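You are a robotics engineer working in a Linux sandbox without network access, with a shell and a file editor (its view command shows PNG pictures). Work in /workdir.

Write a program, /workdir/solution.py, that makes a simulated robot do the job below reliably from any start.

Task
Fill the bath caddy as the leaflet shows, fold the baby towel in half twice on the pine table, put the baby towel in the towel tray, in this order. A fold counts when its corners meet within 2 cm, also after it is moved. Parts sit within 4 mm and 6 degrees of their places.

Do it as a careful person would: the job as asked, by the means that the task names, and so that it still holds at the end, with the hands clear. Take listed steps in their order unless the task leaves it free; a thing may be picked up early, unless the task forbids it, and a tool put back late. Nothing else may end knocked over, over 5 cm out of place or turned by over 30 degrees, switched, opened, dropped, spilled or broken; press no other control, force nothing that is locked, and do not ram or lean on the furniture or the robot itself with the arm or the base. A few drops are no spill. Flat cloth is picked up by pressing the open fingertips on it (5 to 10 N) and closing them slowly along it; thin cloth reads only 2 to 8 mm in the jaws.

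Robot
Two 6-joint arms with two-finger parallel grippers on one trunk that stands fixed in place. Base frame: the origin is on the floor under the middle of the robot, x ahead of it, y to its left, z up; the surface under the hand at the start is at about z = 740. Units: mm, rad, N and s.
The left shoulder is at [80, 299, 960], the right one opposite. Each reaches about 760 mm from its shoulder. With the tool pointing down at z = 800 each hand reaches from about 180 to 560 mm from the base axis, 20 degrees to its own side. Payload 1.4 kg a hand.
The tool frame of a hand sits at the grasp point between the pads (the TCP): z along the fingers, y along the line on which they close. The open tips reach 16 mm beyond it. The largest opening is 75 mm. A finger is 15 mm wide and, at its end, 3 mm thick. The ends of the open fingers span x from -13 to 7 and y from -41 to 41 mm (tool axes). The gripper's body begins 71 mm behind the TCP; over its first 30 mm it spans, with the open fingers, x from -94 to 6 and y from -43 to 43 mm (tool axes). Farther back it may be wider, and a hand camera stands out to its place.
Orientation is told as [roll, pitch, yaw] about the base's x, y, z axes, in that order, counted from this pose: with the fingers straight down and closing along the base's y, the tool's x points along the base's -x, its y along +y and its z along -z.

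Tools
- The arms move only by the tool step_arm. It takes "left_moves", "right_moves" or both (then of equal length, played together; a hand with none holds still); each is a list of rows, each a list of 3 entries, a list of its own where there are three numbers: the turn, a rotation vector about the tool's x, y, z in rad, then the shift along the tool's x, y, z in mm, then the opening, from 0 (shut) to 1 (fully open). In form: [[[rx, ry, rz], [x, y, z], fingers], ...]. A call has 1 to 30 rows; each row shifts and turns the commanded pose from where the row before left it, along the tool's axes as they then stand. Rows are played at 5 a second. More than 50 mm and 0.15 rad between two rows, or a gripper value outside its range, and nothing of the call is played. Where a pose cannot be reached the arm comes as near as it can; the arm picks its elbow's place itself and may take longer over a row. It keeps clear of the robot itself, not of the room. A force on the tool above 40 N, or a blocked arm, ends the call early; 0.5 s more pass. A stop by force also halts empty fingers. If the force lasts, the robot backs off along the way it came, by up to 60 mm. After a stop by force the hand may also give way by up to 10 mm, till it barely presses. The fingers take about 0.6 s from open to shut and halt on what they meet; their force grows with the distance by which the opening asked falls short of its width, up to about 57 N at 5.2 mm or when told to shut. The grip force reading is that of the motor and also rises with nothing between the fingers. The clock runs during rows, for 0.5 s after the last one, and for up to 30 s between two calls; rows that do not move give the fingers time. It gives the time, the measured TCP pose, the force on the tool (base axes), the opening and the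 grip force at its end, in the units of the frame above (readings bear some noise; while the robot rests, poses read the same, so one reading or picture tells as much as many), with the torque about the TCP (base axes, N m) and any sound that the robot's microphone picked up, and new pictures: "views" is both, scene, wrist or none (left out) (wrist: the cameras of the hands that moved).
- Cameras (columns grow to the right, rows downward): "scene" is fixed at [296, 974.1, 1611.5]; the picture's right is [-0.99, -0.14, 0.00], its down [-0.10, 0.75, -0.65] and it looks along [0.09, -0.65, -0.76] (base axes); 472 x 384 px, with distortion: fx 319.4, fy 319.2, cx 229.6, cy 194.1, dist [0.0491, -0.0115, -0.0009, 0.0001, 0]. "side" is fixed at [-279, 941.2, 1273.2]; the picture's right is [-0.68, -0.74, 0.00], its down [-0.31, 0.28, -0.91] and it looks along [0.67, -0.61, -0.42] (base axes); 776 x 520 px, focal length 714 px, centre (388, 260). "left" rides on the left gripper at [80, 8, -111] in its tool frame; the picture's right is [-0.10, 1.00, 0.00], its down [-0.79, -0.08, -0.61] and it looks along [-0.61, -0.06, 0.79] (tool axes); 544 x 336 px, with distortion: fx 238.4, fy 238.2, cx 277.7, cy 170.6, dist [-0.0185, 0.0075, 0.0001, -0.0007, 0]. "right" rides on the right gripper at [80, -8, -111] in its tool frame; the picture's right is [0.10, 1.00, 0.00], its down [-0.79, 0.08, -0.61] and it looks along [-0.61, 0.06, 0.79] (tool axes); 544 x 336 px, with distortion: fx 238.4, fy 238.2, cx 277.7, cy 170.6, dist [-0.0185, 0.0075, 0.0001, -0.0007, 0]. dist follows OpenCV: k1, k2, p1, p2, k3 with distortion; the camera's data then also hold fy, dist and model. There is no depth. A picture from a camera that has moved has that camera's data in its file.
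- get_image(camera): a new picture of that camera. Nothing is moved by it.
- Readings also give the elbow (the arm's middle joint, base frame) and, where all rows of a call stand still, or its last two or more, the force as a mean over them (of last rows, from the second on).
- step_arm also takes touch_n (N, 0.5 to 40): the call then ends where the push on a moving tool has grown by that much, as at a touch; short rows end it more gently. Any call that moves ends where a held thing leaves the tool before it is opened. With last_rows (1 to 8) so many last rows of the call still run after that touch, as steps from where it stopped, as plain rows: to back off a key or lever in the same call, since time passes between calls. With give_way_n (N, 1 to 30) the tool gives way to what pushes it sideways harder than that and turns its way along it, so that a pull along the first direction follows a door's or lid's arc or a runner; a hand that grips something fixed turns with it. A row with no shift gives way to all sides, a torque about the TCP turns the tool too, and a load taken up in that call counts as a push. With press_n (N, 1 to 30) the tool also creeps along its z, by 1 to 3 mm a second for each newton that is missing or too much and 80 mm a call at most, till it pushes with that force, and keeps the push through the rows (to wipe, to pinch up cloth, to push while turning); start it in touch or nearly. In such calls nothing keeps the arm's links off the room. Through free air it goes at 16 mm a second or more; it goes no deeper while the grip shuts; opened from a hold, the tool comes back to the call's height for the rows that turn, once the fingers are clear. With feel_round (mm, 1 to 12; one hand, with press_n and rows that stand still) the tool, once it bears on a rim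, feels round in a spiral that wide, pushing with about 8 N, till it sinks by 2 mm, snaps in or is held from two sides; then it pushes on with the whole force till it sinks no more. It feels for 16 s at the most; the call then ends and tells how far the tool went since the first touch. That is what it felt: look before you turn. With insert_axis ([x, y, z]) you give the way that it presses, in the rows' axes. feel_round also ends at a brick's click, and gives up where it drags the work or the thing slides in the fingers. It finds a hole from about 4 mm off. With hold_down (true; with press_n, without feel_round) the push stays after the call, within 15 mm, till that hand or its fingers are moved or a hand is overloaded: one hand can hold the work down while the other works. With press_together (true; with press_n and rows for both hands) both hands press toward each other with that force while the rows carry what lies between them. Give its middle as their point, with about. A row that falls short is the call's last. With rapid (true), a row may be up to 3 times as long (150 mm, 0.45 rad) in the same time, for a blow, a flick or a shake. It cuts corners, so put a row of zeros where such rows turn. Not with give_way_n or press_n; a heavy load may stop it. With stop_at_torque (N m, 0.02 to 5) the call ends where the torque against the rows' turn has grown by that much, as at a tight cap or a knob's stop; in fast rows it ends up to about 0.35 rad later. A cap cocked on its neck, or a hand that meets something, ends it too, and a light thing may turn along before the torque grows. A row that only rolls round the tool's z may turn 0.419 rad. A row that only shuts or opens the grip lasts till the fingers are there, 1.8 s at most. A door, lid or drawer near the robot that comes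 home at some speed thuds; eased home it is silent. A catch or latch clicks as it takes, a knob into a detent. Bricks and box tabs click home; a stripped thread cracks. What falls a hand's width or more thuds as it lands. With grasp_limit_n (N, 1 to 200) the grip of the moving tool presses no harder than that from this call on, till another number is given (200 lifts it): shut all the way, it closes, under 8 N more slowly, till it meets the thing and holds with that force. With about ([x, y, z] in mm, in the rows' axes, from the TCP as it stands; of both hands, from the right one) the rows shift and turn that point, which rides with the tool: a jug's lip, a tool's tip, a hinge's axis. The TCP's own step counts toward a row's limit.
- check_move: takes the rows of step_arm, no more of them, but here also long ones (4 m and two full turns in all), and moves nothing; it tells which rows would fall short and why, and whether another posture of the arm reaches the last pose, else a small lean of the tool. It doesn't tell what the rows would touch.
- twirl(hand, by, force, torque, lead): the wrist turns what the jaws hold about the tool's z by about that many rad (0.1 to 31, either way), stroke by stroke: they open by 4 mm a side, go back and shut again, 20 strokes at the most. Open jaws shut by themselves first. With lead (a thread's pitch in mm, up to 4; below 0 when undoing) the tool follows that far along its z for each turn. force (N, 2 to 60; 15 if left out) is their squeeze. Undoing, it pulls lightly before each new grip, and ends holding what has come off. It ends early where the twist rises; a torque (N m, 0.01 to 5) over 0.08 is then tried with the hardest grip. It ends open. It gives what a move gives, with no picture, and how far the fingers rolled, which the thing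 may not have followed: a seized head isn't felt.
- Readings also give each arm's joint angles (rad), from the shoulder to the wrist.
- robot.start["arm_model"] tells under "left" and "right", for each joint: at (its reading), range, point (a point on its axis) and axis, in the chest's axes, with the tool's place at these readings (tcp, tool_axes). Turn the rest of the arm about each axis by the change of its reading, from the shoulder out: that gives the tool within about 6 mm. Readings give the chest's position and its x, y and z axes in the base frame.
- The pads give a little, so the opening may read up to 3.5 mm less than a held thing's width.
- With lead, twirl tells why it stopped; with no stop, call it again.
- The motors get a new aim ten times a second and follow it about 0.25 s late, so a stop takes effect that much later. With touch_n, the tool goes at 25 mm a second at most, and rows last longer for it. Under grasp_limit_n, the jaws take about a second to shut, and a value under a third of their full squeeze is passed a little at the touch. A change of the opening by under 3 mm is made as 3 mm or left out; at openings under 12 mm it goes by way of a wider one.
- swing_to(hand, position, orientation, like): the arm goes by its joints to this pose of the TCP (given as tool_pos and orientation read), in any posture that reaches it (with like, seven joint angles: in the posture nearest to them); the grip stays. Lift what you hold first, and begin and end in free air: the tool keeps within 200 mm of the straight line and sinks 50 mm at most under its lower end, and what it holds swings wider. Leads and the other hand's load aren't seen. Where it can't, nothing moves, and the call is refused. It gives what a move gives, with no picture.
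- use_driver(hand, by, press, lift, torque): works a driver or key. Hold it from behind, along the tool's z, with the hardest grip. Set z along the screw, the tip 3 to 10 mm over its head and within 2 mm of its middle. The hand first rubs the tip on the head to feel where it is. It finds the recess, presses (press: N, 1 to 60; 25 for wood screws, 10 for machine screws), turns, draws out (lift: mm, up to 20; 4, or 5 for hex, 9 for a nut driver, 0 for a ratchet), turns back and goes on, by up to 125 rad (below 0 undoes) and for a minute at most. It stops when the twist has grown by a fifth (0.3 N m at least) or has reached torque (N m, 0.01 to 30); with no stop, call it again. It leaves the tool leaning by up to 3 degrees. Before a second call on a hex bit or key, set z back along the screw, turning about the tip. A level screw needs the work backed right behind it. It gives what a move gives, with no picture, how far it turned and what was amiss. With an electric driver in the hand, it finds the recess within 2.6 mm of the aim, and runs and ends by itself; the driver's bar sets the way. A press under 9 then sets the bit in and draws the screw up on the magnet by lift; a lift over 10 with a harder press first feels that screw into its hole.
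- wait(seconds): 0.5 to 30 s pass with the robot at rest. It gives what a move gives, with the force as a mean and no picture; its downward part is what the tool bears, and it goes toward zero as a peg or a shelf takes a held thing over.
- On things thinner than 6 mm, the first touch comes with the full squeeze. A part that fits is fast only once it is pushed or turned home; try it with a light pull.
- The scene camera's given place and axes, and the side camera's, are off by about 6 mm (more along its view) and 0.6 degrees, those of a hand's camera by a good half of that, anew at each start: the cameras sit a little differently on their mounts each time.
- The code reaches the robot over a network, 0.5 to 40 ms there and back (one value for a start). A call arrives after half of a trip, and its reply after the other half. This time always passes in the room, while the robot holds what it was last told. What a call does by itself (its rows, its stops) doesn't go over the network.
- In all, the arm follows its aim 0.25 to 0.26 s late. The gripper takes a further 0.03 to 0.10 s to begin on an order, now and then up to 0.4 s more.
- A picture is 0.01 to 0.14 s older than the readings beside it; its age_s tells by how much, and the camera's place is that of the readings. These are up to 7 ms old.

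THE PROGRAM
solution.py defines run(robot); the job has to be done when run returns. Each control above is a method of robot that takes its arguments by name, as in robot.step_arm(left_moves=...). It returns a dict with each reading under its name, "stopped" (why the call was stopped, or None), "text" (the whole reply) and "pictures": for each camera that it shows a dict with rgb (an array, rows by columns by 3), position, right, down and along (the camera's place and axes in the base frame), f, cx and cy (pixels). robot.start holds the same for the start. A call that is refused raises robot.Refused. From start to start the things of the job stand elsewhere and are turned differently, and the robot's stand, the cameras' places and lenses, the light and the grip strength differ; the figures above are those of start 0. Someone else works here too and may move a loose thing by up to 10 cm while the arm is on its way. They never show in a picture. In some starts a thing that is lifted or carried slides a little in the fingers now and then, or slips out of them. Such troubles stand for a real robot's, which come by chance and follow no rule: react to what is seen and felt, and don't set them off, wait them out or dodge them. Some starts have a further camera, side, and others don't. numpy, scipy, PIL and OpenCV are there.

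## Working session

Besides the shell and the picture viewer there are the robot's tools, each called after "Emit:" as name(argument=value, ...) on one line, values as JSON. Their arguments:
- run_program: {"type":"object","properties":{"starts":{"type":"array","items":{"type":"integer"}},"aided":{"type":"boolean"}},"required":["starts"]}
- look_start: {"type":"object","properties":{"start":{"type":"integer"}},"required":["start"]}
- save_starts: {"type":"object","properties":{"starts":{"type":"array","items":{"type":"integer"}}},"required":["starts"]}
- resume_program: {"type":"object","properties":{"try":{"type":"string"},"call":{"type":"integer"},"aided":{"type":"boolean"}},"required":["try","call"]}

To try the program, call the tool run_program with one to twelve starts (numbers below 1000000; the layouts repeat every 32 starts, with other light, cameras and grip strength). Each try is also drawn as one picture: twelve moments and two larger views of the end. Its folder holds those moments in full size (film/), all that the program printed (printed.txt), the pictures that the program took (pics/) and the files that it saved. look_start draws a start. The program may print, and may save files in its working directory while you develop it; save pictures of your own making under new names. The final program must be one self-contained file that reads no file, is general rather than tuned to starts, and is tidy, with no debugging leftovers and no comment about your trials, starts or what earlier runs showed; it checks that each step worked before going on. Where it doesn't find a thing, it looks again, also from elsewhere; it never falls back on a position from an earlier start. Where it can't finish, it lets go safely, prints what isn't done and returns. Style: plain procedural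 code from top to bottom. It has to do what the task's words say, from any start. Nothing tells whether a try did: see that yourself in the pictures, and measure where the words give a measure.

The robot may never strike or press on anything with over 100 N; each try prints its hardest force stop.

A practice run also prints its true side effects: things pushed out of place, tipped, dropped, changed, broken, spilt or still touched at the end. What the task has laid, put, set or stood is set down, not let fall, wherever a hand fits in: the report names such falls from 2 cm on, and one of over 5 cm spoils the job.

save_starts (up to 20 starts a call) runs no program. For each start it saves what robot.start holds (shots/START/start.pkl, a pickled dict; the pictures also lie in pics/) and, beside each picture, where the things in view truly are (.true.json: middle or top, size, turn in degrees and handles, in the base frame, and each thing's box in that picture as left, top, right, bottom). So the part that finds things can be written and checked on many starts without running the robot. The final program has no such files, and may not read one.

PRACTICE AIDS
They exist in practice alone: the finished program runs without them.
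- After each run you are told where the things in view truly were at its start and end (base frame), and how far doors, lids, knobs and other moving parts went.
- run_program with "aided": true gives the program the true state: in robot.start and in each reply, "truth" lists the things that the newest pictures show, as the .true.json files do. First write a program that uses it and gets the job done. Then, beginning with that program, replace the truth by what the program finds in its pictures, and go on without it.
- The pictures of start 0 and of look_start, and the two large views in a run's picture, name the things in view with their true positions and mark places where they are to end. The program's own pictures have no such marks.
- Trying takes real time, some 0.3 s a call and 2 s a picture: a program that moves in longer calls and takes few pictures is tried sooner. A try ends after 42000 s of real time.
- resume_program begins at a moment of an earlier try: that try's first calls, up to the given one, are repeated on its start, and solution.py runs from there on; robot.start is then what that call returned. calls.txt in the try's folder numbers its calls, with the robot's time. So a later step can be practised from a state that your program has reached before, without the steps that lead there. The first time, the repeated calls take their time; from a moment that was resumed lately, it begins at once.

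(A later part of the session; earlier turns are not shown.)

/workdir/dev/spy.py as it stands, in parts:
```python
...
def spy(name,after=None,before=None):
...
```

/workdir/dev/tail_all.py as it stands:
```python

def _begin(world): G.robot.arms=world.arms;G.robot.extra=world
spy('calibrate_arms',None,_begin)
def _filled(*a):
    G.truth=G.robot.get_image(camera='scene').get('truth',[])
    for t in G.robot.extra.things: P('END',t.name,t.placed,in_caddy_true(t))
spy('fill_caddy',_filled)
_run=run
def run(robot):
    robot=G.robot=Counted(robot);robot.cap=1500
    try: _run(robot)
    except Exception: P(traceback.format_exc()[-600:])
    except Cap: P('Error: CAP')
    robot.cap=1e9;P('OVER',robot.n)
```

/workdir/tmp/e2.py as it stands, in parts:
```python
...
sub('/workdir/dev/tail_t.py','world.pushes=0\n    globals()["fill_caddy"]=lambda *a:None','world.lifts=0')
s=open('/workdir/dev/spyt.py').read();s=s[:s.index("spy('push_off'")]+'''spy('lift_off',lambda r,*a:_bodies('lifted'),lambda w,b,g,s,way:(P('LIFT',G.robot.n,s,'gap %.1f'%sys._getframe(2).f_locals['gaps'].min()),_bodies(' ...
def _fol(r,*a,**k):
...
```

Emit:
run_program(starts=[8,9,11,15,19,23,34,6,12,13,14,20], aided=true)

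```text
start 8: the program crashed; ended at 0 s after 0 calls; force stops 0; side effects: none; picture: runs/092_start8/film.png
truly, at the start (base frame, mm): bath caddy middle [609.0, 425.0, 760.0], turned -110.0 degrees; bath foam bottle middle [429.0, 813.0, 802.0], turned -140.0 degrees; shampoo bottle middle [636.0, 680.0, 799.0], turned -35.0 degrees; body milk bottle middle [454.0, 548.0, 794.0], turned 171.0 degrees; massage oil bottle middle [529.0, 692.0, 789.0], turned -123.0 degrees; caddy divider middle [377.0, 646.0, 769.0], turned -93.0 degrees; caddy divider middle [374.0, 594.0, 769.0], turned -93.0 degrees; baby soap middle [436.0, 396.0, 752.0], turned -131.0 degrees; cream jar middle [512.0, 810.0, 763.0], turned 98.0 degrees; little duck middle [370.0, 494.0, 764.0], turned 167.0 degrees; baby hairbrush middle [387.0, 281.0, 805.0], turned -73.0 degrees; bath thermometer middle [446.0, 302.0, 797.0], turned -73.0 degrees; baby towel middle [490.0, 90.0, 745.0], its own corners [[313.0, 207.0, 743.0], [332.0, -51.0, 743.0], [665.0, -5.0, 743.0], [651.0, 220.0, 743.0]], 96% lying open; pine table top [695.0, 250.0, 740.0], turned -90.0 degrees; towel tray top [477.0, -176.0, 744.0], turned -101.0 degrees; slotted block middle [376.0, 620.0, 750.0], turned -93.0 degrees
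truly, at the end (base frame, mm): bath caddy middle [609.0, 425.0, 760.0], turned -110.0 degrees; bath foam bottle middle [429.0, 813.0, 802.0], turned -140.0 degrees; shampoo bottle middle [636.0, 680.0, 799.0], turned -35.0 degrees; body milk bottle middle [454.0, 548.0, 794.0], turned 171.0 degrees; massage oil bottle middle [529.0, 692.0, 789.0], turned -123.0 degrees; caddy divider middle [377.0, 646.0, 769.0], turned -93.0 degrees; caddy divider middle [374.0, 594.0, 769.0], turned -93.0 degrees; baby soap middle [436.0, 396.0, 752.0], turned -131.0 degrees; cream jar middle [512.0, 810.0, 763.0], turned 98.0 degrees; little duck middle [370.0, 494.0, 764.0], turned 167.0 degrees; baby hairbrush middle [387.0, 281.0, 805.0], turned -73.0 degrees; bath thermometer middle [446.0, 302.0, 797.0], turned -73.0 degrees; baby towel middle [490.0, 90.0, 745.0], its own corners [[313.0, 207.0, 743.0], [332.0, -51.0, 743.0], [665.0, -5.0, 743.0], [651.0, 220.0, 743.0]], 96% lying open; pine table top [695.0, 250.0, 740.0], turned -90.0 degrees; towel tray top [477.0, -176.0, 744.0], turned -101.0 degrees; slotted block middle [376.0, 620.0, 750.0], turned -93.0 degrees
Traceback (most recent call last):
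  File "solution.py", line 2398, in <module>
    spy('lift_off',lambda r,*a:_bodies('lifted'),lambda w,b,g,s,way:(P('LIFT',G.robot.n,s,'gap %.1f'%sys._getframe(2).f_locals['gaps'].min()),_bodies('lift')))
    ~~~^^^^^^^^^^^^^^^^^^^^^^^^^^^^^^^^^^^^^^^^^^^^^^^^^^^^^^^^^^^^^^^^^^^^^^^^^^^^^^^^^^^^^^^^^^^^^^^^^^^^^^^^^^^^^^^^^^^^^^^^^^^^^^^^^^^^^^^^^^^^^^^^^^^^^^^^
  File "solution.py", line 2251, in spy
    f=globals()[name]
      ~~~~~~~~~^^^^^^
KeyError: 'lift_off'

start 9: the program crashed; ended at 0 s after 0 calls; force stops 0; side effects: none; picture: runs/092_start9/film.png
truly, at the start (base frame, mm): bath caddy middle [472.0, 343.0, 760.0], turned 91.0 degrees; bath foam bottle middle [541.0, 531.0, 802.0], turned 93.0 degrees; shampoo bottle middle [327.0, 718.0, 799.0], turned 21.0 degrees; body milk bottle middle [541.0, 587.0, 794.0], turned -12.0 degrees; massage oil bottle middle [227.0, 472.0, 789.0], turned -21.0 degrees; caddy divider middle [291.0, 609.0, 769.0], turned -74.0 degrees; caddy divider middle [305.0, 559.0, 769.0], turned -74.0 degrees; baby soap middle [277.0, 318.0, 752.0], turned 53.0 degrees; cream jar middle [317.0, 424.0, 763.0], turned 111.0 degrees; little duck middle [402.0, 662.0, 764.0], turned -44.0 degrees; baby hairbrush middle [291.0, 219.0, 805.0], turned -95.0 degrees; bath thermometer middle [353.0, 217.0, 797.0], turned -95.0 degrees; baby towel middle [441.0, 36.0, 745.0], its own corners [[271.0, 164.0, 743.0], [274.0, -95.0, 743.0], [610.0, -70.0, 743.0], [610.0, 156.0, 743.0]], 95% lying open; pine table top [595.0, 200.0, 740.0], turned -90.0 degrees; towel tray top [494.0, -277.0, 744.0], turned -69.0 degrees; brush block middle [323.0, 219.0, 756.0], turned -95.0 degrees
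truly, at the end (base frame, mm): bath caddy middle [472.0, 343.0, 760.0], turned 91.0 degrees; bath foam bottle middle [541.0, 531.0, 802.0], turned 93.0 degrees; shampoo bottle middle [327.0, 718.0, 799.0], turned 21.0 degrees; body milk bottle middle [541.0, 587.0, 794.0], turned -12.0 degrees; massage oil bottle middle [227.0, 472.0, 789.0], turned -21.0 degrees; caddy divider middle [291.0, 609.0, 769.0], turned -74.0 degrees; caddy divider middle [305.0, 559.0, 769.0], turned -74.0 degrees; baby soap middle [277.0, 318.0, 752.0], turned 53.0 degrees; cream jar middle [317.0, 424.0, 763.0], turned 111.0 degrees; little duck middle [402.0, 662.0, 764.0], turned -44.0 degrees; baby hairbrush middle [291.0, 219.0, 805.0], turned -95.0 degrees; bath thermometer middle [353.0, 217.0, 797.0], turned -95.0 degrees; baby towel middle [441.0, 36.0, 745.0], its own corners [[271.0, 164.0, 743.0], [274.0, -95.0, 743.0], [610.0, -70.0, 743.0], [610.0, 156.0, 743.0]], 95% lying open; pine table top [595.0, 200.0, 740.0], turned -90.0 degrees; towel tray top [494.0, -277.0, 744.0], turned -69.0 degrees; brush block middle [323.0, 219.0, 756.0], turned -95.0 degrees
Traceback (most recent call last):
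  File "solution.py", line 2398, in <module>
    spy('lift_off',lambda r,*a:_bodies('lifted'),lambda w,b,g,s,way:(P('LIFT',G.robot.n,s,'gap %.1f'%sys._getframe(2).f_locals['gaps'].min()),_bodies('lift')))
    ~~~^^^^^^^^^^^^^^^^^^^^^^^^^^^^^^^^^^^^^^^^^^^^^^^^^^^^^^^^^^^^^^^^^^^^^^^^^^^^^^^^^^^^^^^^^^^^^^^^^^^^^^^^^^^^^^^^^^^^^^^^^^^^^^^^^^^^^^^^^^^^^^^^^^^^^^^^
  File "solution.py", line 2251, in spy
    f=globals()[name]
      ~~~~~~~~~^^^^^^
KeyError: 'lift_off'

start 11: the program crashed; ended at 0 s after 0 calls; force stops 0; side effects: none; picture: runs/092_start11/film.png
truly, at the start (base frame, mm): bath caddy middle [606.0, 350.0, 760.0], turned -90.0 degrees; bath foam bottle middle [449.0, 554.0, 802.0], turned 113.0 degrees; shampoo bottle middle [614.0, 670.0, 799.0], turned -124.0 degrees; body milk bottle middle [303.0, 633.0, 794.0], turned 131.0 degrees; massage oil bottle middle [478.0, 221.0, 789.0], turned -81.0 degrees; caddy divider middle [321.0, 496.0, 769.0], turned -61.0 degrees; caddy divider middle [346.0, 451.0, 769.0], turned -61.0 degrees; baby soap middle [550.0, 559.0, 752.0], turned 12.0 degrees; cream jar middle [345.0, 342.0, 763.0], turned -174.0 degrees; little duck middle [487.0, 451.0, 764.0], turned 87.0 degrees; baby hairbrush middle [330.0, 195.0, 805.0], turned -91.0 degrees; bath thermometer middle [392.0, 197.0, 797.0], turned -91.0 degrees; baby towel middle [428.0, 9.0, 745.0], its own corners [[259.0, 138.0, 743.0], [260.0, -122.0, 743.0], [596.0, -98.0, 743.0], [597.0, 128.0, 743.0]], 94% lying open; pine table top [645.0, 150.0, 740.0], turned -90.0 degrees; towel tray top [526.0, -322.0, 744.0], turned -116.0 degrees; slotted block middle [333.0, 474.0, 750.0], turned -61.0 degrees
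truly, at the end (base frame, mm): bath caddy middle [606.0, 350.0, 760.0], turned -90.0 degrees; bath foam bottle middle [449.0, 554.0, 802.0], turned 113.0 degrees; shampoo bottle middle [614.0, 670.0, 799.0], turned -124.0 degrees; body milk bottle middle [303.0, 633.0, 794.0], turned 131.0 degrees; massage oil bottle middle [478.0, 221.0, 789.0], turned -81.0 degrees; caddy divider middle [321.0, 496.0, 769.0], turned -61.0 degrees; caddy divider middle [346.0, 451.0, 769.0], turned -61.0 degrees; baby soap middle [550.0, 559.0, 752.0], turned 12.0 degrees; cream jar middle [345.0, 342.0, 763.0], turned -174.0 degrees; little duck middle [487.0, 451.0, 764.0], turned 87.0 degrees; baby hairbrush middle [330.0, 195.0, 805.0], turned -91.0 degrees; bath thermometer middle [392.0, 197.0, 797.0], turned -91.0 degrees; baby towel middle [428.0, 9.0, 745.0], its own corners [[259.0, 138.0, 743.0], [260.0, -122.0, 743.0], [596.0, -98.0, 743.0], [597.0, 128.0, 743.0]], 94% lying open; pine table top [645.0, 150.0, 740.0], turned -90.0 degrees; towel tray top [526.0, -322.0, 744.0], turned -116.0 degrees; slotted block middle [333.0, 474.0, 750.0], turned -61.0 degrees
Traceback (most recent call last):
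  File "solution.py", line 2398, in <module>
    spy('lift_off',lambda r,*a:_bodies('lifted'),lambda w,b,g,s,way:(P('LIFT',G.robot.n,s,'gap %.1f'%sys._getframe(2).f_locals['gaps'].min()),_bodies('lift')))
    ~~~^^^^^^^^^^^^^^^^^^^^^^^^^^^^^^^^^^^^^^^^^^^^^^^^^^^^^^^^^^^^^^^^^^^^^^^^^^^^^^^^^^^^^^^^^^^^^^^^^^^^^^^^^^^^^^^^^^^^^^^^^^^^^^^^^^^^^^^^^^^^^^^^^^^^^^^^
  File "solution.py", line 2251, in spy
    f=globals()[name]
      ~~~~~~~~~^^^^^^
KeyError: 'lift_off'

start 15: the program crashed; ended at 0 s after 0 calls; force stops 0; side effects: none; picture: runs/092_start15/film.png
truly, at the start (base frame, mm): bath caddy middle [432.0, 366.0, 760.0], turned 100.0 degrees; bath foam bottle middle [578.0, 606.0, 802.0], turned 145.0 degrees; shampoo bottle middle [360.0, 625.0, 799.0], turned 96.0 degrees; body milk bottle middle [386.0, 683.0, 794.0], turned -97.0 degrees; massage oil bottle middle [491.0, 627.0, 789.0], turned 46.0 degrees; caddy divider middle [278.0, 672.0, 769.0], turned -91.0 degrees; caddy divider middle [278.0, 620.0, 769.0], turned -91.0 degrees; baby soap middle [467.0, 737.0, 752.0], turned 118.0 degrees; cream jar middle [238.0, 376.0, 763.0], turned -82.0 degrees; little duck middle [207.0, 449.0, 764.0], turned -124.0 degrees; baby hairbrush middle [233.0, 216.0, 805.0], turned -66.0 degrees; bath thermometer middle [289.0, 243.0, 797.0], turned -66.0 degrees; baby towel middle [360.0, 50.0, 745.0], its own corners [[191.0, 178.0, 743.0], [193.0, -81.0, 743.0], [529.0, -56.0, 743.0], [529.0, 169.0, 743.0]], 97% lying open; pine table top [545.0, 200.0, 740.0], turned -90.0 degrees; towel tray top [398.0, -196.0, 744.0], turned -84.0 degrees; brush block middle [261.0, 231.0, 756.0], turned -66.0 degrees
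truly, at the end (base frame, mm): bath caddy middle [432.0, 366.0, 760.0], turned 100.0 degrees; bath foam bottle middle [578.0, 606.0, 802.0], turned 145.0 degrees; shampoo bottle middle [360.0, 625.0, 799.0], turned 96.0 degrees; body milk bottle middle [386.0, 683.0, 794.0], turned -97.0 degrees; massage oil bottle middle [491.0, 627.0, 789.0], turned 46.0 degrees; caddy divider middle [278.0, 672.0, 769.0], turned -91.0 degrees; caddy divider middle [278.0, 620.0, 769.0], turned -91.0 degrees; baby soap middle [467.0, 737.0, 752.0], turned 118.0 degrees; cream jar middle [238.0, 376.0, 763.0], turned -82.0 degrees; little duck middle [207.0, 449.0, 764.0], turned -124.0 degrees; baby hairbrush middle [233.0, 216.0, 805.0], turned -66.0 degrees; bath thermometer middle [289.0, 243.0, 797.0], turned -66.0 degrees; baby towel middle [360.0, 50.0, 745.0], its own corners [[191.0, 178.0, 743.0], [193.0, -81.0, 743.0], [529.0, -56.0, 743.0], [529.0, 169.0, 743.0]], 97% lying open; pine table top [545.0, 200.0, 740.0], turned -90.0 degrees; towel tray top [398.0, -196.0, 744.0], turned -84.0 degrees; brush block middle [261.0, 231.0, 756.0], turned -66.0 degrees
Traceback (most recent call last):
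  File "solution.py", line 2398, in <module>
    spy('lift_off',lambda r,*a:_bodies('lifted'),lambda w,b,g,s,way:(P('LIFT',G.robot.n,s,'gap %.1f'%sys._getframe(2).f_locals['gaps'].min()),_bodies('lift')))
    ~~~^^^^^^^^^^^^^^^^^^^^^^^^^^^^^^^^^^^^^^^^^^^^^^^^^^^^^^^^^^^^^^^^^^^^^^^^^^^^^^^^^^^^^^^^^^^^^^^^^^^^^^^^^^^^^^^^^^^^^^^^^^^^^^^^^^^^^^^^^^^^^^^^^^^^^^^^
  File "solution.py", line 2251, in spy
    f=globals()[name]
      ~~~~~~~~~^^^^^^
KeyError: 'lift_off'

start 19: the program crashed; ended at 0 s after 0 calls; force stops 0; side effects: none; picture: runs/092_start19/film.png
truly, at the start (base frame, mm): bath caddy middle [559.0, 358.0, 760.0], turned -90.0 degrees; bath foam bottle middle [680.0, 443.0, 802.0], turned -100.0 degrees; shampoo bottle middle [680.0, 542.0, 799.0], turned 16.0 degrees; body milk bottle middle [313.0, 601.0, 794.0], turned -131.0 degrees; massage oil bottle middle [398.0, 331.0, 789.0], turned -97.0 degrees; caddy divider middle [434.0, 567.0, 769.0], turned -96.0 degrees; caddy divider middle [429.0, 516.0, 769.0], turned -96.0 degrees; baby soap middle [534.0, 633.0, 752.0], turned 151.0 degrees; cream jar middle [347.0, 451.0, 763.0], turned -85.0 degrees; little duck middle [551.0, 539.0, 764.0], turned 176.0 degrees; baby hairbrush middle [345.0, 252.0, 805.0], turned -110.0 degrees; bath thermometer middle [405.0, 233.0, 797.0], turned -110.0 degrees; baby towel middle [575.0, 58.0, 745.0], its own corners [[410.0, 192.0, 743.0], [403.0, -67.0, 743.0], [740.0, -54.0, 743.0], [748.0, 172.0, 743.0]], 95% lying open; pine table top [695.0, 200.0, 740.0], turned -90.0 degrees; towel tray top [543.0, -216.0, 744.0], turned -103.0 degrees; brush block middle [376.0, 244.0, 756.0], turned -110.0 degrees
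truly, at the end (base frame, mm): bath caddy middle [559.0, 358.0, 760.0], turned -90.0 degrees; bath foam bottle middle [680.0, 443.0, 802.0], turned -100.0 degrees; shampoo bottle middle [680.0, 542.0, 799.0], turned 16.0 degrees; body milk bottle middle [313.0, 601.0, 794.0], turned -131.0 degrees; massage oil bottle middle [398.0, 331.0, 789.0], turned -97.0 degrees; caddy divider middle [434.0, 567.0, 769.0], turned -96.0 degrees; caddy divider middle [429.0, 516.0, 769.0], turned -96.0 degrees; baby soap middle [534.0, 633.0, 752.0], turned 151.0 degrees; cream jar middle [347.0, 451.0, 763.0], turned -85.0 degrees; little duck middle [551.0, 539.0, 764.0], turned 176.0 degrees; baby hairbrush middle [345.0, 252.0, 805.0], turned -110.0 degrees; bath thermometer middle [405.0, 233.0, 797.0], turned -110.0 degrees; baby towel middle [575.0, 58.0, 745.0], its own corners [[410.0, 192.0, 743.0], [403.0, -67.0, 743.0], [740.0, -54.0, 743.0], [748.0, 172.0, 743.0]], 95% lying open; pine table top [695.0, 200.0, 740.0], turned -90.0 degrees; towel tray top [543.0, -216.0, 744.0], turned -103.0 degrees; brush block middle [376.0, 244.0, 756.0], turned -110.0 degrees
Traceback (most recent call last):
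  File "solution.py", line 2398, in <module>
    spy('lift_off',lambda r,*a:_bodies('lifted'),lambda w,b,g,s,way:(P('LIFT',G.robot.n,s,'gap %.1f'%sys._getframe(2).f_locals['gaps'].min()),_bodies('lift')))
    ~~~^^^^^^^^^^^^^^^^^^^^^^^^^^^^^^^^^^^^^^^^^^^^^^^^^^^^^^^^^^^^^^^^^^^^^^^^^^^^^^^^^^^^^^^^^^^^^^^^^^^^^^^^^^^^^^^^^^^^^^^^^^^^^^^^^^^^^^^^^^^^^^^^^^^^^^^^
  File "solution.py", line 2251, in spy
    f=globals()[name]
      ~~~~~~~~~^^^^^^
KeyError: 'lift_off'

start 23: the program crashed; ended at 0 s after 0 calls; force stops 0; side effects: none; picture: runs/092_start23/film.png
truly, at the start (base frame, mm): bath caddy middle [455.0, 316.0, 760.0], turned -90.0 degrees; bath foam bottle middle [570.0, 516.0, 802.0], turned -163.0 degrees; shampoo bottle middle [450.0, 691.0, 799.0], turned 79.0 degrees; body milk bottle middle [580.0, 331.0, 794.0], turned -60.0 degrees; massage oil bottle middle [331.0, 490.0, 789.0], turned 166.0 degrees; caddy divider middle [337.0, 619.0, 769.0], turned -100.0 degrees; caddy divider middle [328.0, 567.0, 769.0], turned -100.0 degrees; baby soap middle [528.0, 684.0, 752.0], turned 104.0 degrees; cream jar middle [269.0, 473.0, 763.0], turned 78.0 degrees; little duck middle [331.0, 347.0, 764.0], turned 6.0 degrees; baby hairbrush middle [253.0, 220.0, 805.0], turned -89.0 degrees; bath thermometer middle [315.0, 224.0, 797.0], turned -89.0 degrees; baby towel middle [449.0, 55.0, 745.0], its own corners [[274.0, 176.0, 743.0], [288.0, -83.0, 743.0], [622.0, -42.0, 743.0], [612.0, 183.0, 743.0]], 96% lying open; pine table top [595.0, 200.0, 740.0], turned -90.0 degrees; towel tray top [462.0, -248.0, 744.0], turned -109.0 degrees; slotted block middle [333.0, 593.0, 750.0], turned -100.0 degrees
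truly, at the end (base frame, mm): bath caddy middle [455.0, 316.0, 760.0], turned -90.0 degrees; bath foam bottle middle [570.0, 516.0, 802.0], turned -163.0 degrees; shampoo bottle middle [450.0, 691.0, 799.0], turned 79.0 degrees; body milk bottle middle [580.0, 331.0, 794.0], turned -60.0 degrees; massage oil bottle middle [331.0, 490.0, 789.0], turned 166.0 degrees; caddy divider middle [337.0, 619.0, 769.0], turned -100.0 degrees; caddy divider middle [328.0, 567.0, 769.0], turned -100.0 degrees; baby soap middle [528.0, 684.0, 752.0], turned 104.0 degrees; cream jar middle [269.0, 473.0, 763.0], turned 78.0 degrees; little duck middle [331.0, 347.0, 764.0], turned 6.0 degrees; baby hairbrush middle [253.0, 220.0, 805.0], turned -89.0 degrees; bath thermometer middle [315.0, 224.0, 797.0], turned -89.0 degrees; baby towel middle [449.0, 55.0, 745.0], its own corners [[274.0, 176.0, 743.0], [288.0, -83.0, 743.0], [622.0, -42.0, 743.0], [612.0, 183.0, 743.0]], 96% lying open; pine table top [595.0, 200.0, 740.0], turned -90.0 degrees; towel tray top [462.0, -248.0, 744.0], turned -109.0 degrees; slotted block middle [333.0, 593.0, 750.0], turned -100.0 degrees
Traceback (most recent call last):
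  File "solution.py", line 2398, in <module>
    spy('lift_off',lambda r,*a:_bodies('lifted'),lambda w,b,g,s,way:(P('LIFT',G.robot.n,s,'gap %.1f'%sys._getframe(2).f_locals['gaps'].min()),_bodies('lift')))
    ~~~^^^^^^^^^^^^^^^^^^^^^^^^^^^^^^^^^^^^^^^^^^^^^^^^^^^^^^^^^^^^^^^^^^^^^^^^^^^^^^^^^^^^^^^^^^^^^^^^^^^^^^^^^^^^^^^^^^^^^^^^^^^^^^^^^^^^^^^^^^^^^^^^^^^^^^^^
  File "solution.py", line 2251, in spy
    f=globals()[name]
      ~~~~~~~~~^^^^^^
KeyError: 'lift_off'

start 34: the program crashed; ended at 0 s after 0 calls; force stops 0; side effects: none; picture: runs/092_start34/film.png
truly, at the start (base frame, mm): bath caddy middle [464.0, 318.0, 760.0], turned -92.0 degrees; bath foam bottle middle [516.0, 555.0, 802.0], turned -66.0 degrees; shampoo bottle middle [469.0, 700.0, 799.0], turned 146.0 degrees; body milk bottle middle [608.0, 455.0, 794.0], turned -162.0 degrees; massage oil bottle middle [320.0, 694.0, 789.0], turned 178.0 degrees; caddy divider middle [361.0, 597.0, 769.0], turned -87.0 degrees; caddy divider middle [364.0, 545.0, 769.0], turned -87.0 degrees; baby soap middle [285.0, 625.0, 752.0], turned -90.0 degrees; cream jar middle [309.0, 470.0, 763.0], turned -91.0 degrees; little duck middle [300.0, 370.0, 764.0], turned 152.0 degrees; baby hairbrush middle [275.0, 222.0, 805.0], turned -104.0 degrees; bath thermometer middle [336.0, 210.0, 797.0], turned -104.0 degrees; baby towel middle [433.0, 31.0, 745.0], its own corners [[263.0, 159.0, 743.0], [266.0, -101.0, 743.0], [602.0, -75.0, 743.0], [602.0, 152.0, 743.0]], 94% lying open; pine table top [595.0, 200.0, 740.0], turned -90.0 degrees; towel tray top [483.0, -239.0, 744.0], turned -100.0 degrees; brush block middle [306.0, 217.0, 756.0], turned -104.0 degrees
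truly, at the end (base frame, mm): bath caddy middle [464.0, 318.0, 760.0], turned -92.0 degrees; bath foam bottle middle [516.0, 555.0, 802.0], turned -66.0 degrees; shampoo bottle middle [469.0, 700.0, 799.0], turned 146.0 degrees; body milk bottle middle [608.0, 455.0, 794.0], turned -162.0 degrees; massage oil bottle middle [320.0, 694.0, 789.0], turned 178.0 degrees; caddy divider middle [361.0, 597.0, 769.0], turned -87.0 degrees; caddy divider middle [364.0, 545.0, 769.0], turned -87.0 degrees; baby soap middle [285.0, 625.0, 752.0], turned -90.0 degrees; cream jar middle [309.0, 470.0, 763.0], turned -91.0 degrees; little duck middle [300.0, 370.0, 764.0], turned 152.0 degrees; baby hairbrush middle [275.0, 222.0, 805.0], turned -104.0 degrees; bath thermometer middle [336.0, 210.0, 797.0], turned -104.0 degrees; baby towel middle [433.0, 31.0, 745.0], its own corners [[263.0, 159.0, 743.0], [266.0, -101.0, 743.0], [602.0, -75.0, 743.0], [602.0, 152.0, 743.0]], 94% lying open; pine table top [595.0, 200.0, 740.0], turned -90.0 degrees; towel tray top [483.0, -239.0, 744.0], turned -100.0 degrees; brush block middle [306.0, 217.0, 756.0], turned -104.0 degrees
Traceback (most recent call last):
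  File "solution.py", line 2398, in <module>
    spy('lift_off',lambda r,*a:_bodies('lifted'),lambda w,b,g,s,way:(P('LIFT',G.robot.n,s,'gap %.1f'%sys._getframe(2).f_locals['gaps'].min()),_bodies('lift')))
    ~~~^^^^^^^^^^^^^^^^^^^^^^^^^^^^^^^^^^^^^^^^^^^^^^^^^^^^^^^^^^^^^^^^^^^^^^^^^^^^^^^^^^^^^^^^^^^^^^^^^^^^^^^^^^^^^^^^^^^^^^^^^^^^^^^^^^^^^^^^^^^^^^^^^^^^^^^^
  File "solution.py", line 2251, in spy
    f=globals()[name]
      ~~~~~~~~~^^^^^^
KeyError: 'lift_off'

start 6: the program crashed; ended at 0 s after 0 calls; force stops 0; side effects: none; picture: runs/092_start6/film.png
truly, at the start (base frame, mm): bath caddy middle [474.0, 358.0, 760.0], turned 83.0 degrees; bath foam bottle middle [594.0, 589.0, 802.0], turned 166.0 degrees; shampoo bottle middle [546.0, 655.0, 799.0], turned 29.0 degrees; body milk bottle middle [494.0, 732.0, 794.0], turned -86.0 degrees; massage oil bottle middle [499.0, 593.0, 789.0], turned 119.0 degrees; caddy divider middle [320.0, 660.0, 769.0], turned -79.0 degrees; caddy divider middle [329.0, 609.0, 769.0], turned -79.0 degrees; baby soap middle [233.0, 658.0, 752.0], turned -117.0 degrees; cream jar middle [298.0, 346.0, 763.0], turned 42.0 degrees; little duck middle [308.0, 445.0, 764.0], turned -141.0 degrees; baby hairbrush middle [270.0, 245.0, 805.0], turned -118.0 degrees; bath thermometer middle [326.0, 218.0, 797.0], turned -118.0 degrees; baby towel middle [410.0, 50.0, 745.0], its own corners [[241.0, 178.0, 743.0], [243.0, -81.0, 743.0], [579.0, -56.0, 743.0], [579.0, 169.0, 743.0]], 97% lying open; pine table top [595.0, 200.0, 740.0], turned -90.0 degrees; towel tray top [469.0, -255.0, 744.0], turned -92.0 degrees; brush block middle [298.0, 232.0, 756.0], turned -118.0 degrees
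truly, at the end (base frame, mm): bath caddy middle [474.0, 358.0, 760.0], turned 83.0 degrees; bath foam bottle middle [594.0, 589.0, 802.0], turned 166.0 degrees; shampoo bottle middle [546.0, 655.0, 799.0], turned 29.0 degrees; body milk bottle middle [494.0, 732.0, 794.0], turned -86.0 degrees; massage oil bottle middle [499.0, 593.0, 789.0], turned 119.0 degrees; caddy divider middle [320.0, 660.0, 769.0], turned -79.0 degrees; caddy divider middle [329.0, 609.0, 769.0], turned -79.0 degrees; baby soap middle [233.0, 658.0, 752.0], turned -117.0 degrees; cream jar middle [298.0, 346.0, 763.0], turned 42.0 degrees; little duck middle [308.0, 445.0, 764.0], turned -141.0 degrees; baby hairbrush middle [270.0, 245.0, 805.0], turned -118.0 degrees; bath thermometer middle [326.0, 218.0, 797.0], turned -118.0 degrees; baby towel middle [410.0, 50.0, 745.0], its own corners [[241.0, 178.0, 743.0], [243.0, -81.0, 743.0], [579.0, -56.0, 743.0], [579.0, 169.0, 743.0]], 97% lying open; pine table top [595.0, 200.0, 740.0], turned -90.0 degrees; towel tray top [469.0, -255.0, 744.0], turned -92.0 degrees; brush block middle [298.0, 232.0, 756.0], turned -118.0 degrees
Traceback (most recent call last):
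  File "solution.py", line 2398, in <module>
    spy('lift_off',lambda r,*a:_bodies('lifted'),lambda w,b,g,s,way:(P('LIFT',G.robot.n,s,'gap %.1f'%sys._getframe(2).f_locals['gaps'].min()),_bodies('lift')))
    ~~~^^^^^^^^^^^^^^^^^^^^^^^^^^^^^^^^^^^^^^^^^^^^^^^^^^^^^^^^^^^^^^^^^^^^^^^^^^^^^^^^^^^^^^^^^^^^^^^^^^^^^^^^^^^^^^^^^^^^^^^^^^^^^^^^^^^^^^^^^^^^^^^^^^^^^^^^
  File "solution.py", line 2251, in spy
    f=globals()[name]
      ~~~~~~~~~^^^^^^
KeyError: 'lift_off'

start 12: the program crashed; ended at 0 s after 0 calls; force stops 0; side effects: none; picture: runs/092_start12/film.png
truly, at the start (base frame, mm): bath caddy middle [484.0, 403.0, 760.0], turned 88.0 degrees; bath foam bottle middle [523.0, 753.0, 802.0], turned 4.0 degrees; shampoo bottle middle [447.0, 830.0, 799.0], turned -149.0 degrees; body milk bottle middle [346.0, 830.0, 794.0], turned 177.0 degrees; massage oil bottle middle [540.0, 575.0, 789.0], turned -28.0 degrees; caddy divider middle [381.0, 669.0, 769.0], turned -87.0 degrees; caddy divider middle [384.0, 618.0, 769.0], turned -87.0 degrees; baby soap middle [271.0, 674.0, 752.0], turned -137.0 degrees; cream jar middle [339.0, 517.0, 763.0], turned 33.0 degrees; little duck middle [244.0, 572.0, 764.0], turned 155.0 degrees; baby hairbrush middle [219.0, 346.0, 805.0], turned -121.0 degrees; bath thermometer middle [274.0, 317.0, 797.0], turned -121.0 degrees; baby towel middle [360.0, 100.0, 745.0], its own corners [[191.0, 228.0, 743.0], [193.0, -31.0, 743.0], [529.0, -6.0, 743.0], [529.0, 219.0, 743.0]], 97% lying open; pine table top [545.0, 250.0, 740.0], turned -90.0 degrees; towel tray top [343.0, -177.0, 744.0], turned -110.0 degrees; brush block middle [247.0, 333.0, 756.0], turned -121.0 degrees
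truly, at the end (base frame, mm): bath caddy middle [484.0, 403.0, 760.0], turned 88.0 degrees; bath foam bottle middle [523.0, 753.0, 802.0], turned 4.0 degrees; shampoo bottle middle [447.0, 830.0, 799.0], turned -149.0 degrees; body milk bottle middle [346.0, 830.0, 794.0], turned 177.0 degrees; massage oil bottle middle [540.0, 575.0, 789.0], turned -28.0 degrees; caddy divider middle [381.0, 669.0, 769.0], turned -87.0 degrees; caddy divider middle [384.0, 618.0, 769.0], turned -87.0 degrees; baby soap middle [271.0, 674.0, 752.0], turned -137.0 degrees; cream jar middle [339.0, 517.0, 763.0], turned 33.0 degrees; little duck middle [244.0, 572.0, 764.0], turned 155.0 degrees; baby hairbrush middle [219.0, 346.0, 805.0], turned -121.0 degrees; bath thermometer middle [274.0, 317.0, 797.0], turned -121.0 degrees; baby towel middle [360.0, 100.0, 745.0], its own corners [[191.0, 228.0, 743.0], [193.0, -31.0, 743.0], [529.0, -6.0, 743.0], [529.0, 219.0, 743.0]], 97% lying open; pine table top [545.0, 250.0, 740.0], turned -90.0 degrees; towel tray top [343.0, -177.0, 744.0], turned -110.0 degrees; brush block middle [247.0, 333.0, 756.0], turned -121.0 degrees
Traceback (most recent call last):
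  File "solution.py", line 2398, in <module>
    spy('lift_off',lambda r,*a:_bodies('lifted'),lambda w,b,g,s,way:(P('LIFT',G.robot.n,s,'gap %.1f'%sys._getframe(2).f_locals['gaps'].min()),_bodies('lift')))
    ~~~^^^^^^^^^^^^^^^^^^^^^^^^^^^^^^^^^^^^^^^^^^^^^^^^^^^^^^^^^^^^^^^^^^^^^^^^^^^^^^^^^^^^^^^^^^^^^^^^^^^^^^^^^^^^^^^^^^^^^^^^^^^^^^^^^^^^^^^^^^^^^^^^^^^^^^^^
  File "solution.py", line 2251, in spy
    f=globals()[name]
      ~~~~~~~~~^^^^^^
KeyError: 'lift_off'

start 13: the program crashed; ended at 0 s after 0 calls; force stops 0; side effects: none; picture: runs/092_start13/film.png
truly, at the start (base frame, mm): bath caddy middle [523.0, 329.0, 760.0], turned -89.0 degrees; bath foam bottle middle [334.0, 729.0, 802.0], turned 113.0 degrees; shampoo bottle middle [331.0, 396.0, 799.0], turned 178.0 degrees; body milk bottle middle [492.0, 525.0, 794.0], turned -52.0 degrees; massage oil bottle middle [508.0, 679.0, 789.0], turned 55.0 degrees; caddy divider middle [405.0, 575.0, 769.0], turned -114.0 degrees; caddy divider middle [383.0, 528.0, 769.0], turned -114.0 degrees; baby soap middle [250.0, 404.0, 752.0], turned -63.0 degrees; cream jar middle [346.0, 315.0, 763.0], turned 126.0 degrees; little duck middle [618.0, 634.0, 764.0], turned 151.0 degrees; baby hairbrush middle [309.0, 217.0, 805.0], turned -78.0 degrees; bath thermometer middle [369.0, 233.0, 797.0], turned -78.0 degrees; baby towel middle [425.0, 51.0, 745.0], its own corners [[259.0, 183.0, 743.0], [255.0, -76.0, 743.0], [591.0, -59.0, 743.0], [597.0, 167.0, 743.0]], 95% lying open; pine table top [595.0, 200.0, 740.0], turned -90.0 degrees; towel tray top [503.0, -244.0, 744.0], turned -106.0 degrees; slotted block middle [394.0, 552.0, 750.0], turned -114.0 degrees
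truly, at the end (base frame, mm): bath caddy middle [523.0, 329.0, 760.0], turned -89.0 degrees; bath foam bottle middle [334.0, 729.0, 802.0], turned 113.0 degrees; shampoo bottle middle [331.0, 396.0, 799.0], turned 178.0 degrees; body milk bottle middle [492.0, 525.0, 794.0], turned -52.0 degrees; massage oil bottle middle [508.0, 679.0, 789.0], turned 55.0 degrees; caddy divider middle [405.0, 575.0, 769.0], turned -114.0 degrees; caddy divider middle [383.0, 528.0, 769.0], turned -114.0 degrees; baby soap middle [250.0, 404.0, 752.0], turned -63.0 degrees; cream jar middle [346.0, 315.0, 763.0], turned 126.0 degrees; little duck middle [618.0, 634.0, 764.0], turned 151.0 degrees; baby hairbrush middle [309.0, 217.0, 805.0], turned -78.0 degrees; bath thermometer middle [369.0, 233.0, 797.0], turned -78.0 degrees; baby towel middle [425.0, 51.0, 745.0], its own corners [[259.0, 183.0, 743.0], [255.0, -76.0, 743.0], [591.0, -59.0, 743.0], [597.0, 167.0, 743.0]], 95% lying open; pine table top [595.0, 200.0, 740.0], turned -90.0 degrees; towel tray top [503.0, -244.0, 744.0], turned -106.0 degrees; slotted block middle [394.0, 552.0, 750.0], turned -114.0 degrees
Traceback (most recent call last):
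  File "solution.py", line 2398, in <module>
    spy('lift_off',lambda r,*a:_bodies('lifted'),lambda w,b,g,s,way:(P('LIFT',G.robot.n,s,'gap %.1f'%sys._getframe(2).f_locals['gaps'].min()),_bodies('lift')))
    ~~~^^^^^^^^^^^^^^^^^^^^^^^^^^^^^^^^^^^^^^^^^^^^^^^^^^^^^^^^^^^^^^^^^^^^^^^^^^^^^^^^^^^^^^^^^^^^^^^^^^^^^^^^^^^^^^^^^^^^^^^^^^^^^^^^^^^^^^^^^^^^^^^^^^^^^^^^
  File "solution.py", line 2251, in spy
    f=globals()[name]
      ~~~~~~~~~^^^^^^
KeyError: 'lift_off'

start 14: the program crashed; ended at 0 s after 0 calls; force stops 0; side effects: none; picture: runs/092_start14/film.png
truly, at the start (base frame, mm): bath caddy middle [459.0, 358.0, 760.0], turned -90.0 degrees; bath foam bottle middle [450.0, 593.0, 802.0], turned -7.0 degrees; shampoo bottle middle [599.0, 280.0, 799.0], turned -53.0 degrees; body milk bottle middle [704.0, 597.0, 794.0], turned -14.0 degrees; massage oil bottle middle [530.0, 577.0, 789.0], turned 54.0 degrees; caddy divider middle [353.0, 660.0, 769.0], turned -70.0 degrees; caddy divider middle [371.0, 611.0, 769.0], turned -70.0 degrees; baby soap middle [262.0, 690.0, 752.0], turned -71.0 degrees; cream jar middle [367.0, 543.0, 763.0], turned -175.0 degrees; little duck middle [263.0, 345.0, 764.0], turned -36.0 degrees; baby hairbrush middle [252.0, 247.0, 805.0], turned -108.0 degrees; bath thermometer middle [312.0, 230.0, 797.0], turned -108.0 degrees; baby towel middle [408.0, 41.0, 745.0], its own corners [[239.0, 170.0, 743.0], [240.0, -89.0, 743.0], [576.0, -66.0, 743.0], [578.0, 160.0, 743.0]], 96% lying open; pine table top [595.0, 200.0, 740.0], turned -90.0 degrees; towel tray top [365.0, -214.0, 744.0], turned -97.0 degrees; slotted block middle [362.0, 636.0, 750.0], turned -70.0 degrees
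truly, at the end (base frame, mm): bath caddy middle [459.0, 358.0, 760.0], turned -90.0 degrees; bath foam bottle middle [450.0, 593.0, 802.0], turned -7.0 degrees; shampoo bottle middle [599.0, 280.0, 799.0], turned -53.0 degrees; body milk bottle middle [704.0, 597.0, 794.0], turned -14.0 degrees; massage oil bottle middle [530.0, 577.0, 789.0], turned 54.0 degrees; caddy divider middle [353.0, 660.0, 769.0], turned -70.0 degrees; caddy divider middle [371.0, 611.0, 769.0], turned -70.0 degrees; baby soap middle [262.0, 690.0, 752.0], turned -71.0 degrees; cream jar middle [367.0, 543.0, 763.0], turned -175.0 degrees; little duck middle [263.0, 345.0, 764.0], turned -36.0 degrees; baby hairbrush middle [252.0, 247.0, 805.0], turned -108.0 degrees; bath thermometer middle [312.0, 230.0, 797.0], turned -108.0 degrees; baby towel middle [408.0, 41.0, 745.0], its own corners [[239.0, 170.0, 743.0], [240.0, -89.0, 743.0], [576.0, -66.0, 743.0], [578.0, 160.0, 743.0]], 96% lying open; pine table top [595.0, 200.0, 740.0], turned -90.0 degrees; towel tray top [365.0, -214.0, 744.0], turned -97.0 degrees; slotted block middle [362.0, 636.0, 750.0], turned -70.0 degrees
Traceback (most recent call last):
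  File "solution.py", line 2398, in <module>
    spy('lift_off',lambda r,*a:_bodies('lifted'),lambda w,b,g,s,way:(P('LIFT',G.robot.n,s,'gap %.1f'%sys._getframe(2).f_locals['gaps'].min()),_bodies('lift')))
    ~~~^^^^^^^^^^^^^^^^^^^^^^^^^^^^^^^^^^^^^^^^^^^^^^^^^^^^^^^^^^^^^^^^^^^^^^^^^^^^^^^^^^^^^^^^^^^^^^^^^^^^^^^^^^^^^^^^^^^^^^^^^^^^^^^^^^^^^^^^^^^^^^^^^^^^^^^^
  File "solution.py", line 2251, in spy
    f=globals()[name]
      ~~~~~~~~~^^^^^^
KeyError: 'lift_off'

start 20: the program crashed; ended at 0 s after 0 calls; force stops 0; side effects: none; picture: runs/092_start20/film.png
truly, at the start (base frame, mm): bath caddy middle [529.0, 210.0, 760.0], turned -75.0 degrees; bath foam bottle middle [444.0, 414.0, 802.0], turned 134.0 degrees; shampoo bottle middle [536.0, 462.0, 799.0], turned -142.0 degrees; body milk bottle middle [675.0, 499.0, 794.0], turned -14.0 degrees; massage oil bottle middle [287.0, 279.0, 789.0], turned 171.0 degrees; caddy divider middle [338.0, 492.0, 769.0], turned -91.0 degrees; caddy divider middle [336.0, 440.0, 769.0], turned -91.0 degrees; baby soap middle [563.0, 586.0, 752.0], turned 81.0 degrees; cream jar middle [352.0, 350.0, 763.0], turned 124.0 degrees; little duck middle [377.0, 270.0, 764.0], turned -147.0 degrees; baby hairbrush middle [293.0, 188.0, 805.0], turned -93.0 degrees; bath thermometer middle [355.0, 188.0, 797.0], turned -93.0 degrees; baby towel middle [475.0, -85.0, 745.0], its own corners [[309.0, 48.0, 743.0], [305.0, -212.0, 743.0], [641.0, -196.0, 743.0], [647.0, 30.0, 743.0]], 96% lying open; pine table top [645.0, 50.0, 740.0], turned -90.0 degrees; towel tray top [532.0, -398.0, 744.0], turned -62.0 degrees; slotted block middle [337.0, 466.0, 750.0], turned -91.0 degrees
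truly, at the end (base frame, mm): bath caddy middle [529.0, 210.0, 760.0], turned -75.0 degrees; bath foam bottle middle [444.0, 414.0, 802.0], turned 134.0 degrees; shampoo bottle middle [536.0, 462.0, 799.0], turned -142.0 degrees; body milk bottle middle [675.0, 499.0, 794.0], turned -14.0 degrees; massage oil bottle middle [287.0, 279.0, 789.0], turned 171.0 degrees; caddy divider middle [338.0, 492.0, 769.0], turned -91.0 degrees; caddy divider middle [336.0, 440.0, 769.0], turned -91.0 degrees; baby soap middle [563.0, 586.0, 752.0], turned 81.0 degrees; cream jar middle [352.0, 350.0, 763.0], turned 124.0 degrees; little duck middle [377.0, 270.0, 764.0], turned -147.0 degrees; baby hairbrush middle [293.0, 188.0, 805.0], turned -93.0 degrees; bath thermometer middle [355.0, 188.0, 797.0], turned -93.0 degrees; baby towel middle [475.0, -85.0, 745.0], its own corners [[309.0, 48.0, 743.0], [305.0, -212.0, 743.0], [641.0, -196.0, 743.0], [647.0, 30.0, 743.0]], 96% lying open; pine table top [645.0, 50.0, 740.0], turned -90.0 degrees; towel tray top [532.0, -398.0, 744.0], turned -62.0 degrees; slotted block middle [337.0, 466.0, 750.0], turned -91.0 degrees
Traceback (most recent call last):
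  File "solution.py", line 2398, in <module>
    spy('lift_off',lambda r,*a:_bodies('lifted'),lambda w,b,g,s,way:(P('LIFT',G.robot.n,s,'gap %.1f'%sys._getframe(2).f_locals['gaps'].min()),_bodies('lift')))
    ~~~^^^^^^^^^^^^^^^^^^^^^^^^^^^^^^^^^^^^^^^^^^^^^^^^^^^^^^^^^^^^^^^^^^^^^^^^^^^^^^^^^^^^^^^^^^^^^^^^^^^^^^^^^^^^^^^^^^^^^^^^^^^^^^^^^^^^^^^^^^^^^^^^^^^^^^^^
  File "solution.py", line 2251, in spy
    f=globals()[name]
      ~~~~~~~~~^^^^^^
KeyError: 'lift_off'
```

```bash
cd /workdir && python3 - <<'E'
s=open('dev/spyt.py').read()
a=s.index("spy('lift_off'")
open('dev/spy_unsnag.py','w').write(s[a:]);open('dev/spyt.py','w').write(s[:a])
E
sed -n 80,100p dev/spy.py | cut -c1-200
cat > dev/build.sh <<'E'
#!/bin/bash
# build.sh [tail files...] : concatenates src parts and dev tails into solution.py
cd /workdir; cat src/p*.py "$@" > solution.py; cat src/p*.py > dev/lib.py
mkdir -p /tmp/bchk; cd /tmp/bchk; python3 - <<'P'
import runpy,ast,builtins
g=runpy.run_path('/workdir/solution.py');t=ast.parse(open('/workdir/solution.py').read())
bound={n.id for n in ast.walk(t) if isinstance(n,ast.Name) and not isinstance(n.ctx,ast.Load)}|{n.arg for n in ast.walk(t) if isinstance(n,ast.arg)}|{n.name for n in ast.walk(t) if isinstance(n,(ast.FunctionDef,ast.ExceptHandler,ast.alias))}
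print('built; undefined:',sorted({n.id for n in ast.walk(t) if isinstance(n,ast.Name)}-bound-set(g)-set(dir(builtins))))
P
E
dev/build.sh dev/common.py dev/spy.py dev/spyt.py dev/tail_all.py; rm -rf runs/092*
```

```text
_follow=follow
def follow(*tracks,**k):
    r=_follow(*tracks,**k);arm,ps=tracks[0]
    if arm.hand=='left' and G.thing is not None:
        e=forward(arm,ps[-1]+arm.offsets)[0]-tool_pose(arm)[0]
        if k.get('settle'): print(json.dumps([G.robot.n,list(ps[-1]),list(ps[-5]),list(arm.q),list(arm.command),list(gear_angles(arm)),list(e)]),file=_g,flush=True)
    return r
_g=open('land.txt','w')

spy('recover',None,lambda arm,world:P('RECOVER',G.robot.n,G.thing.name,str(sys.exc_info()[1])[:90],tool_pose(arm)[0],[(t['centre'],t.get('tilt'),t.get('yaw')) for t in G.robot.get_image(camera='scene'

spy('regain_command',None,lambda arm,reply:P('REGAIN',G.robot.n,arm.hand,reply['stopped'],(arm.command-arm.q)*1e3))
built; undefined: ['RESUME']
```

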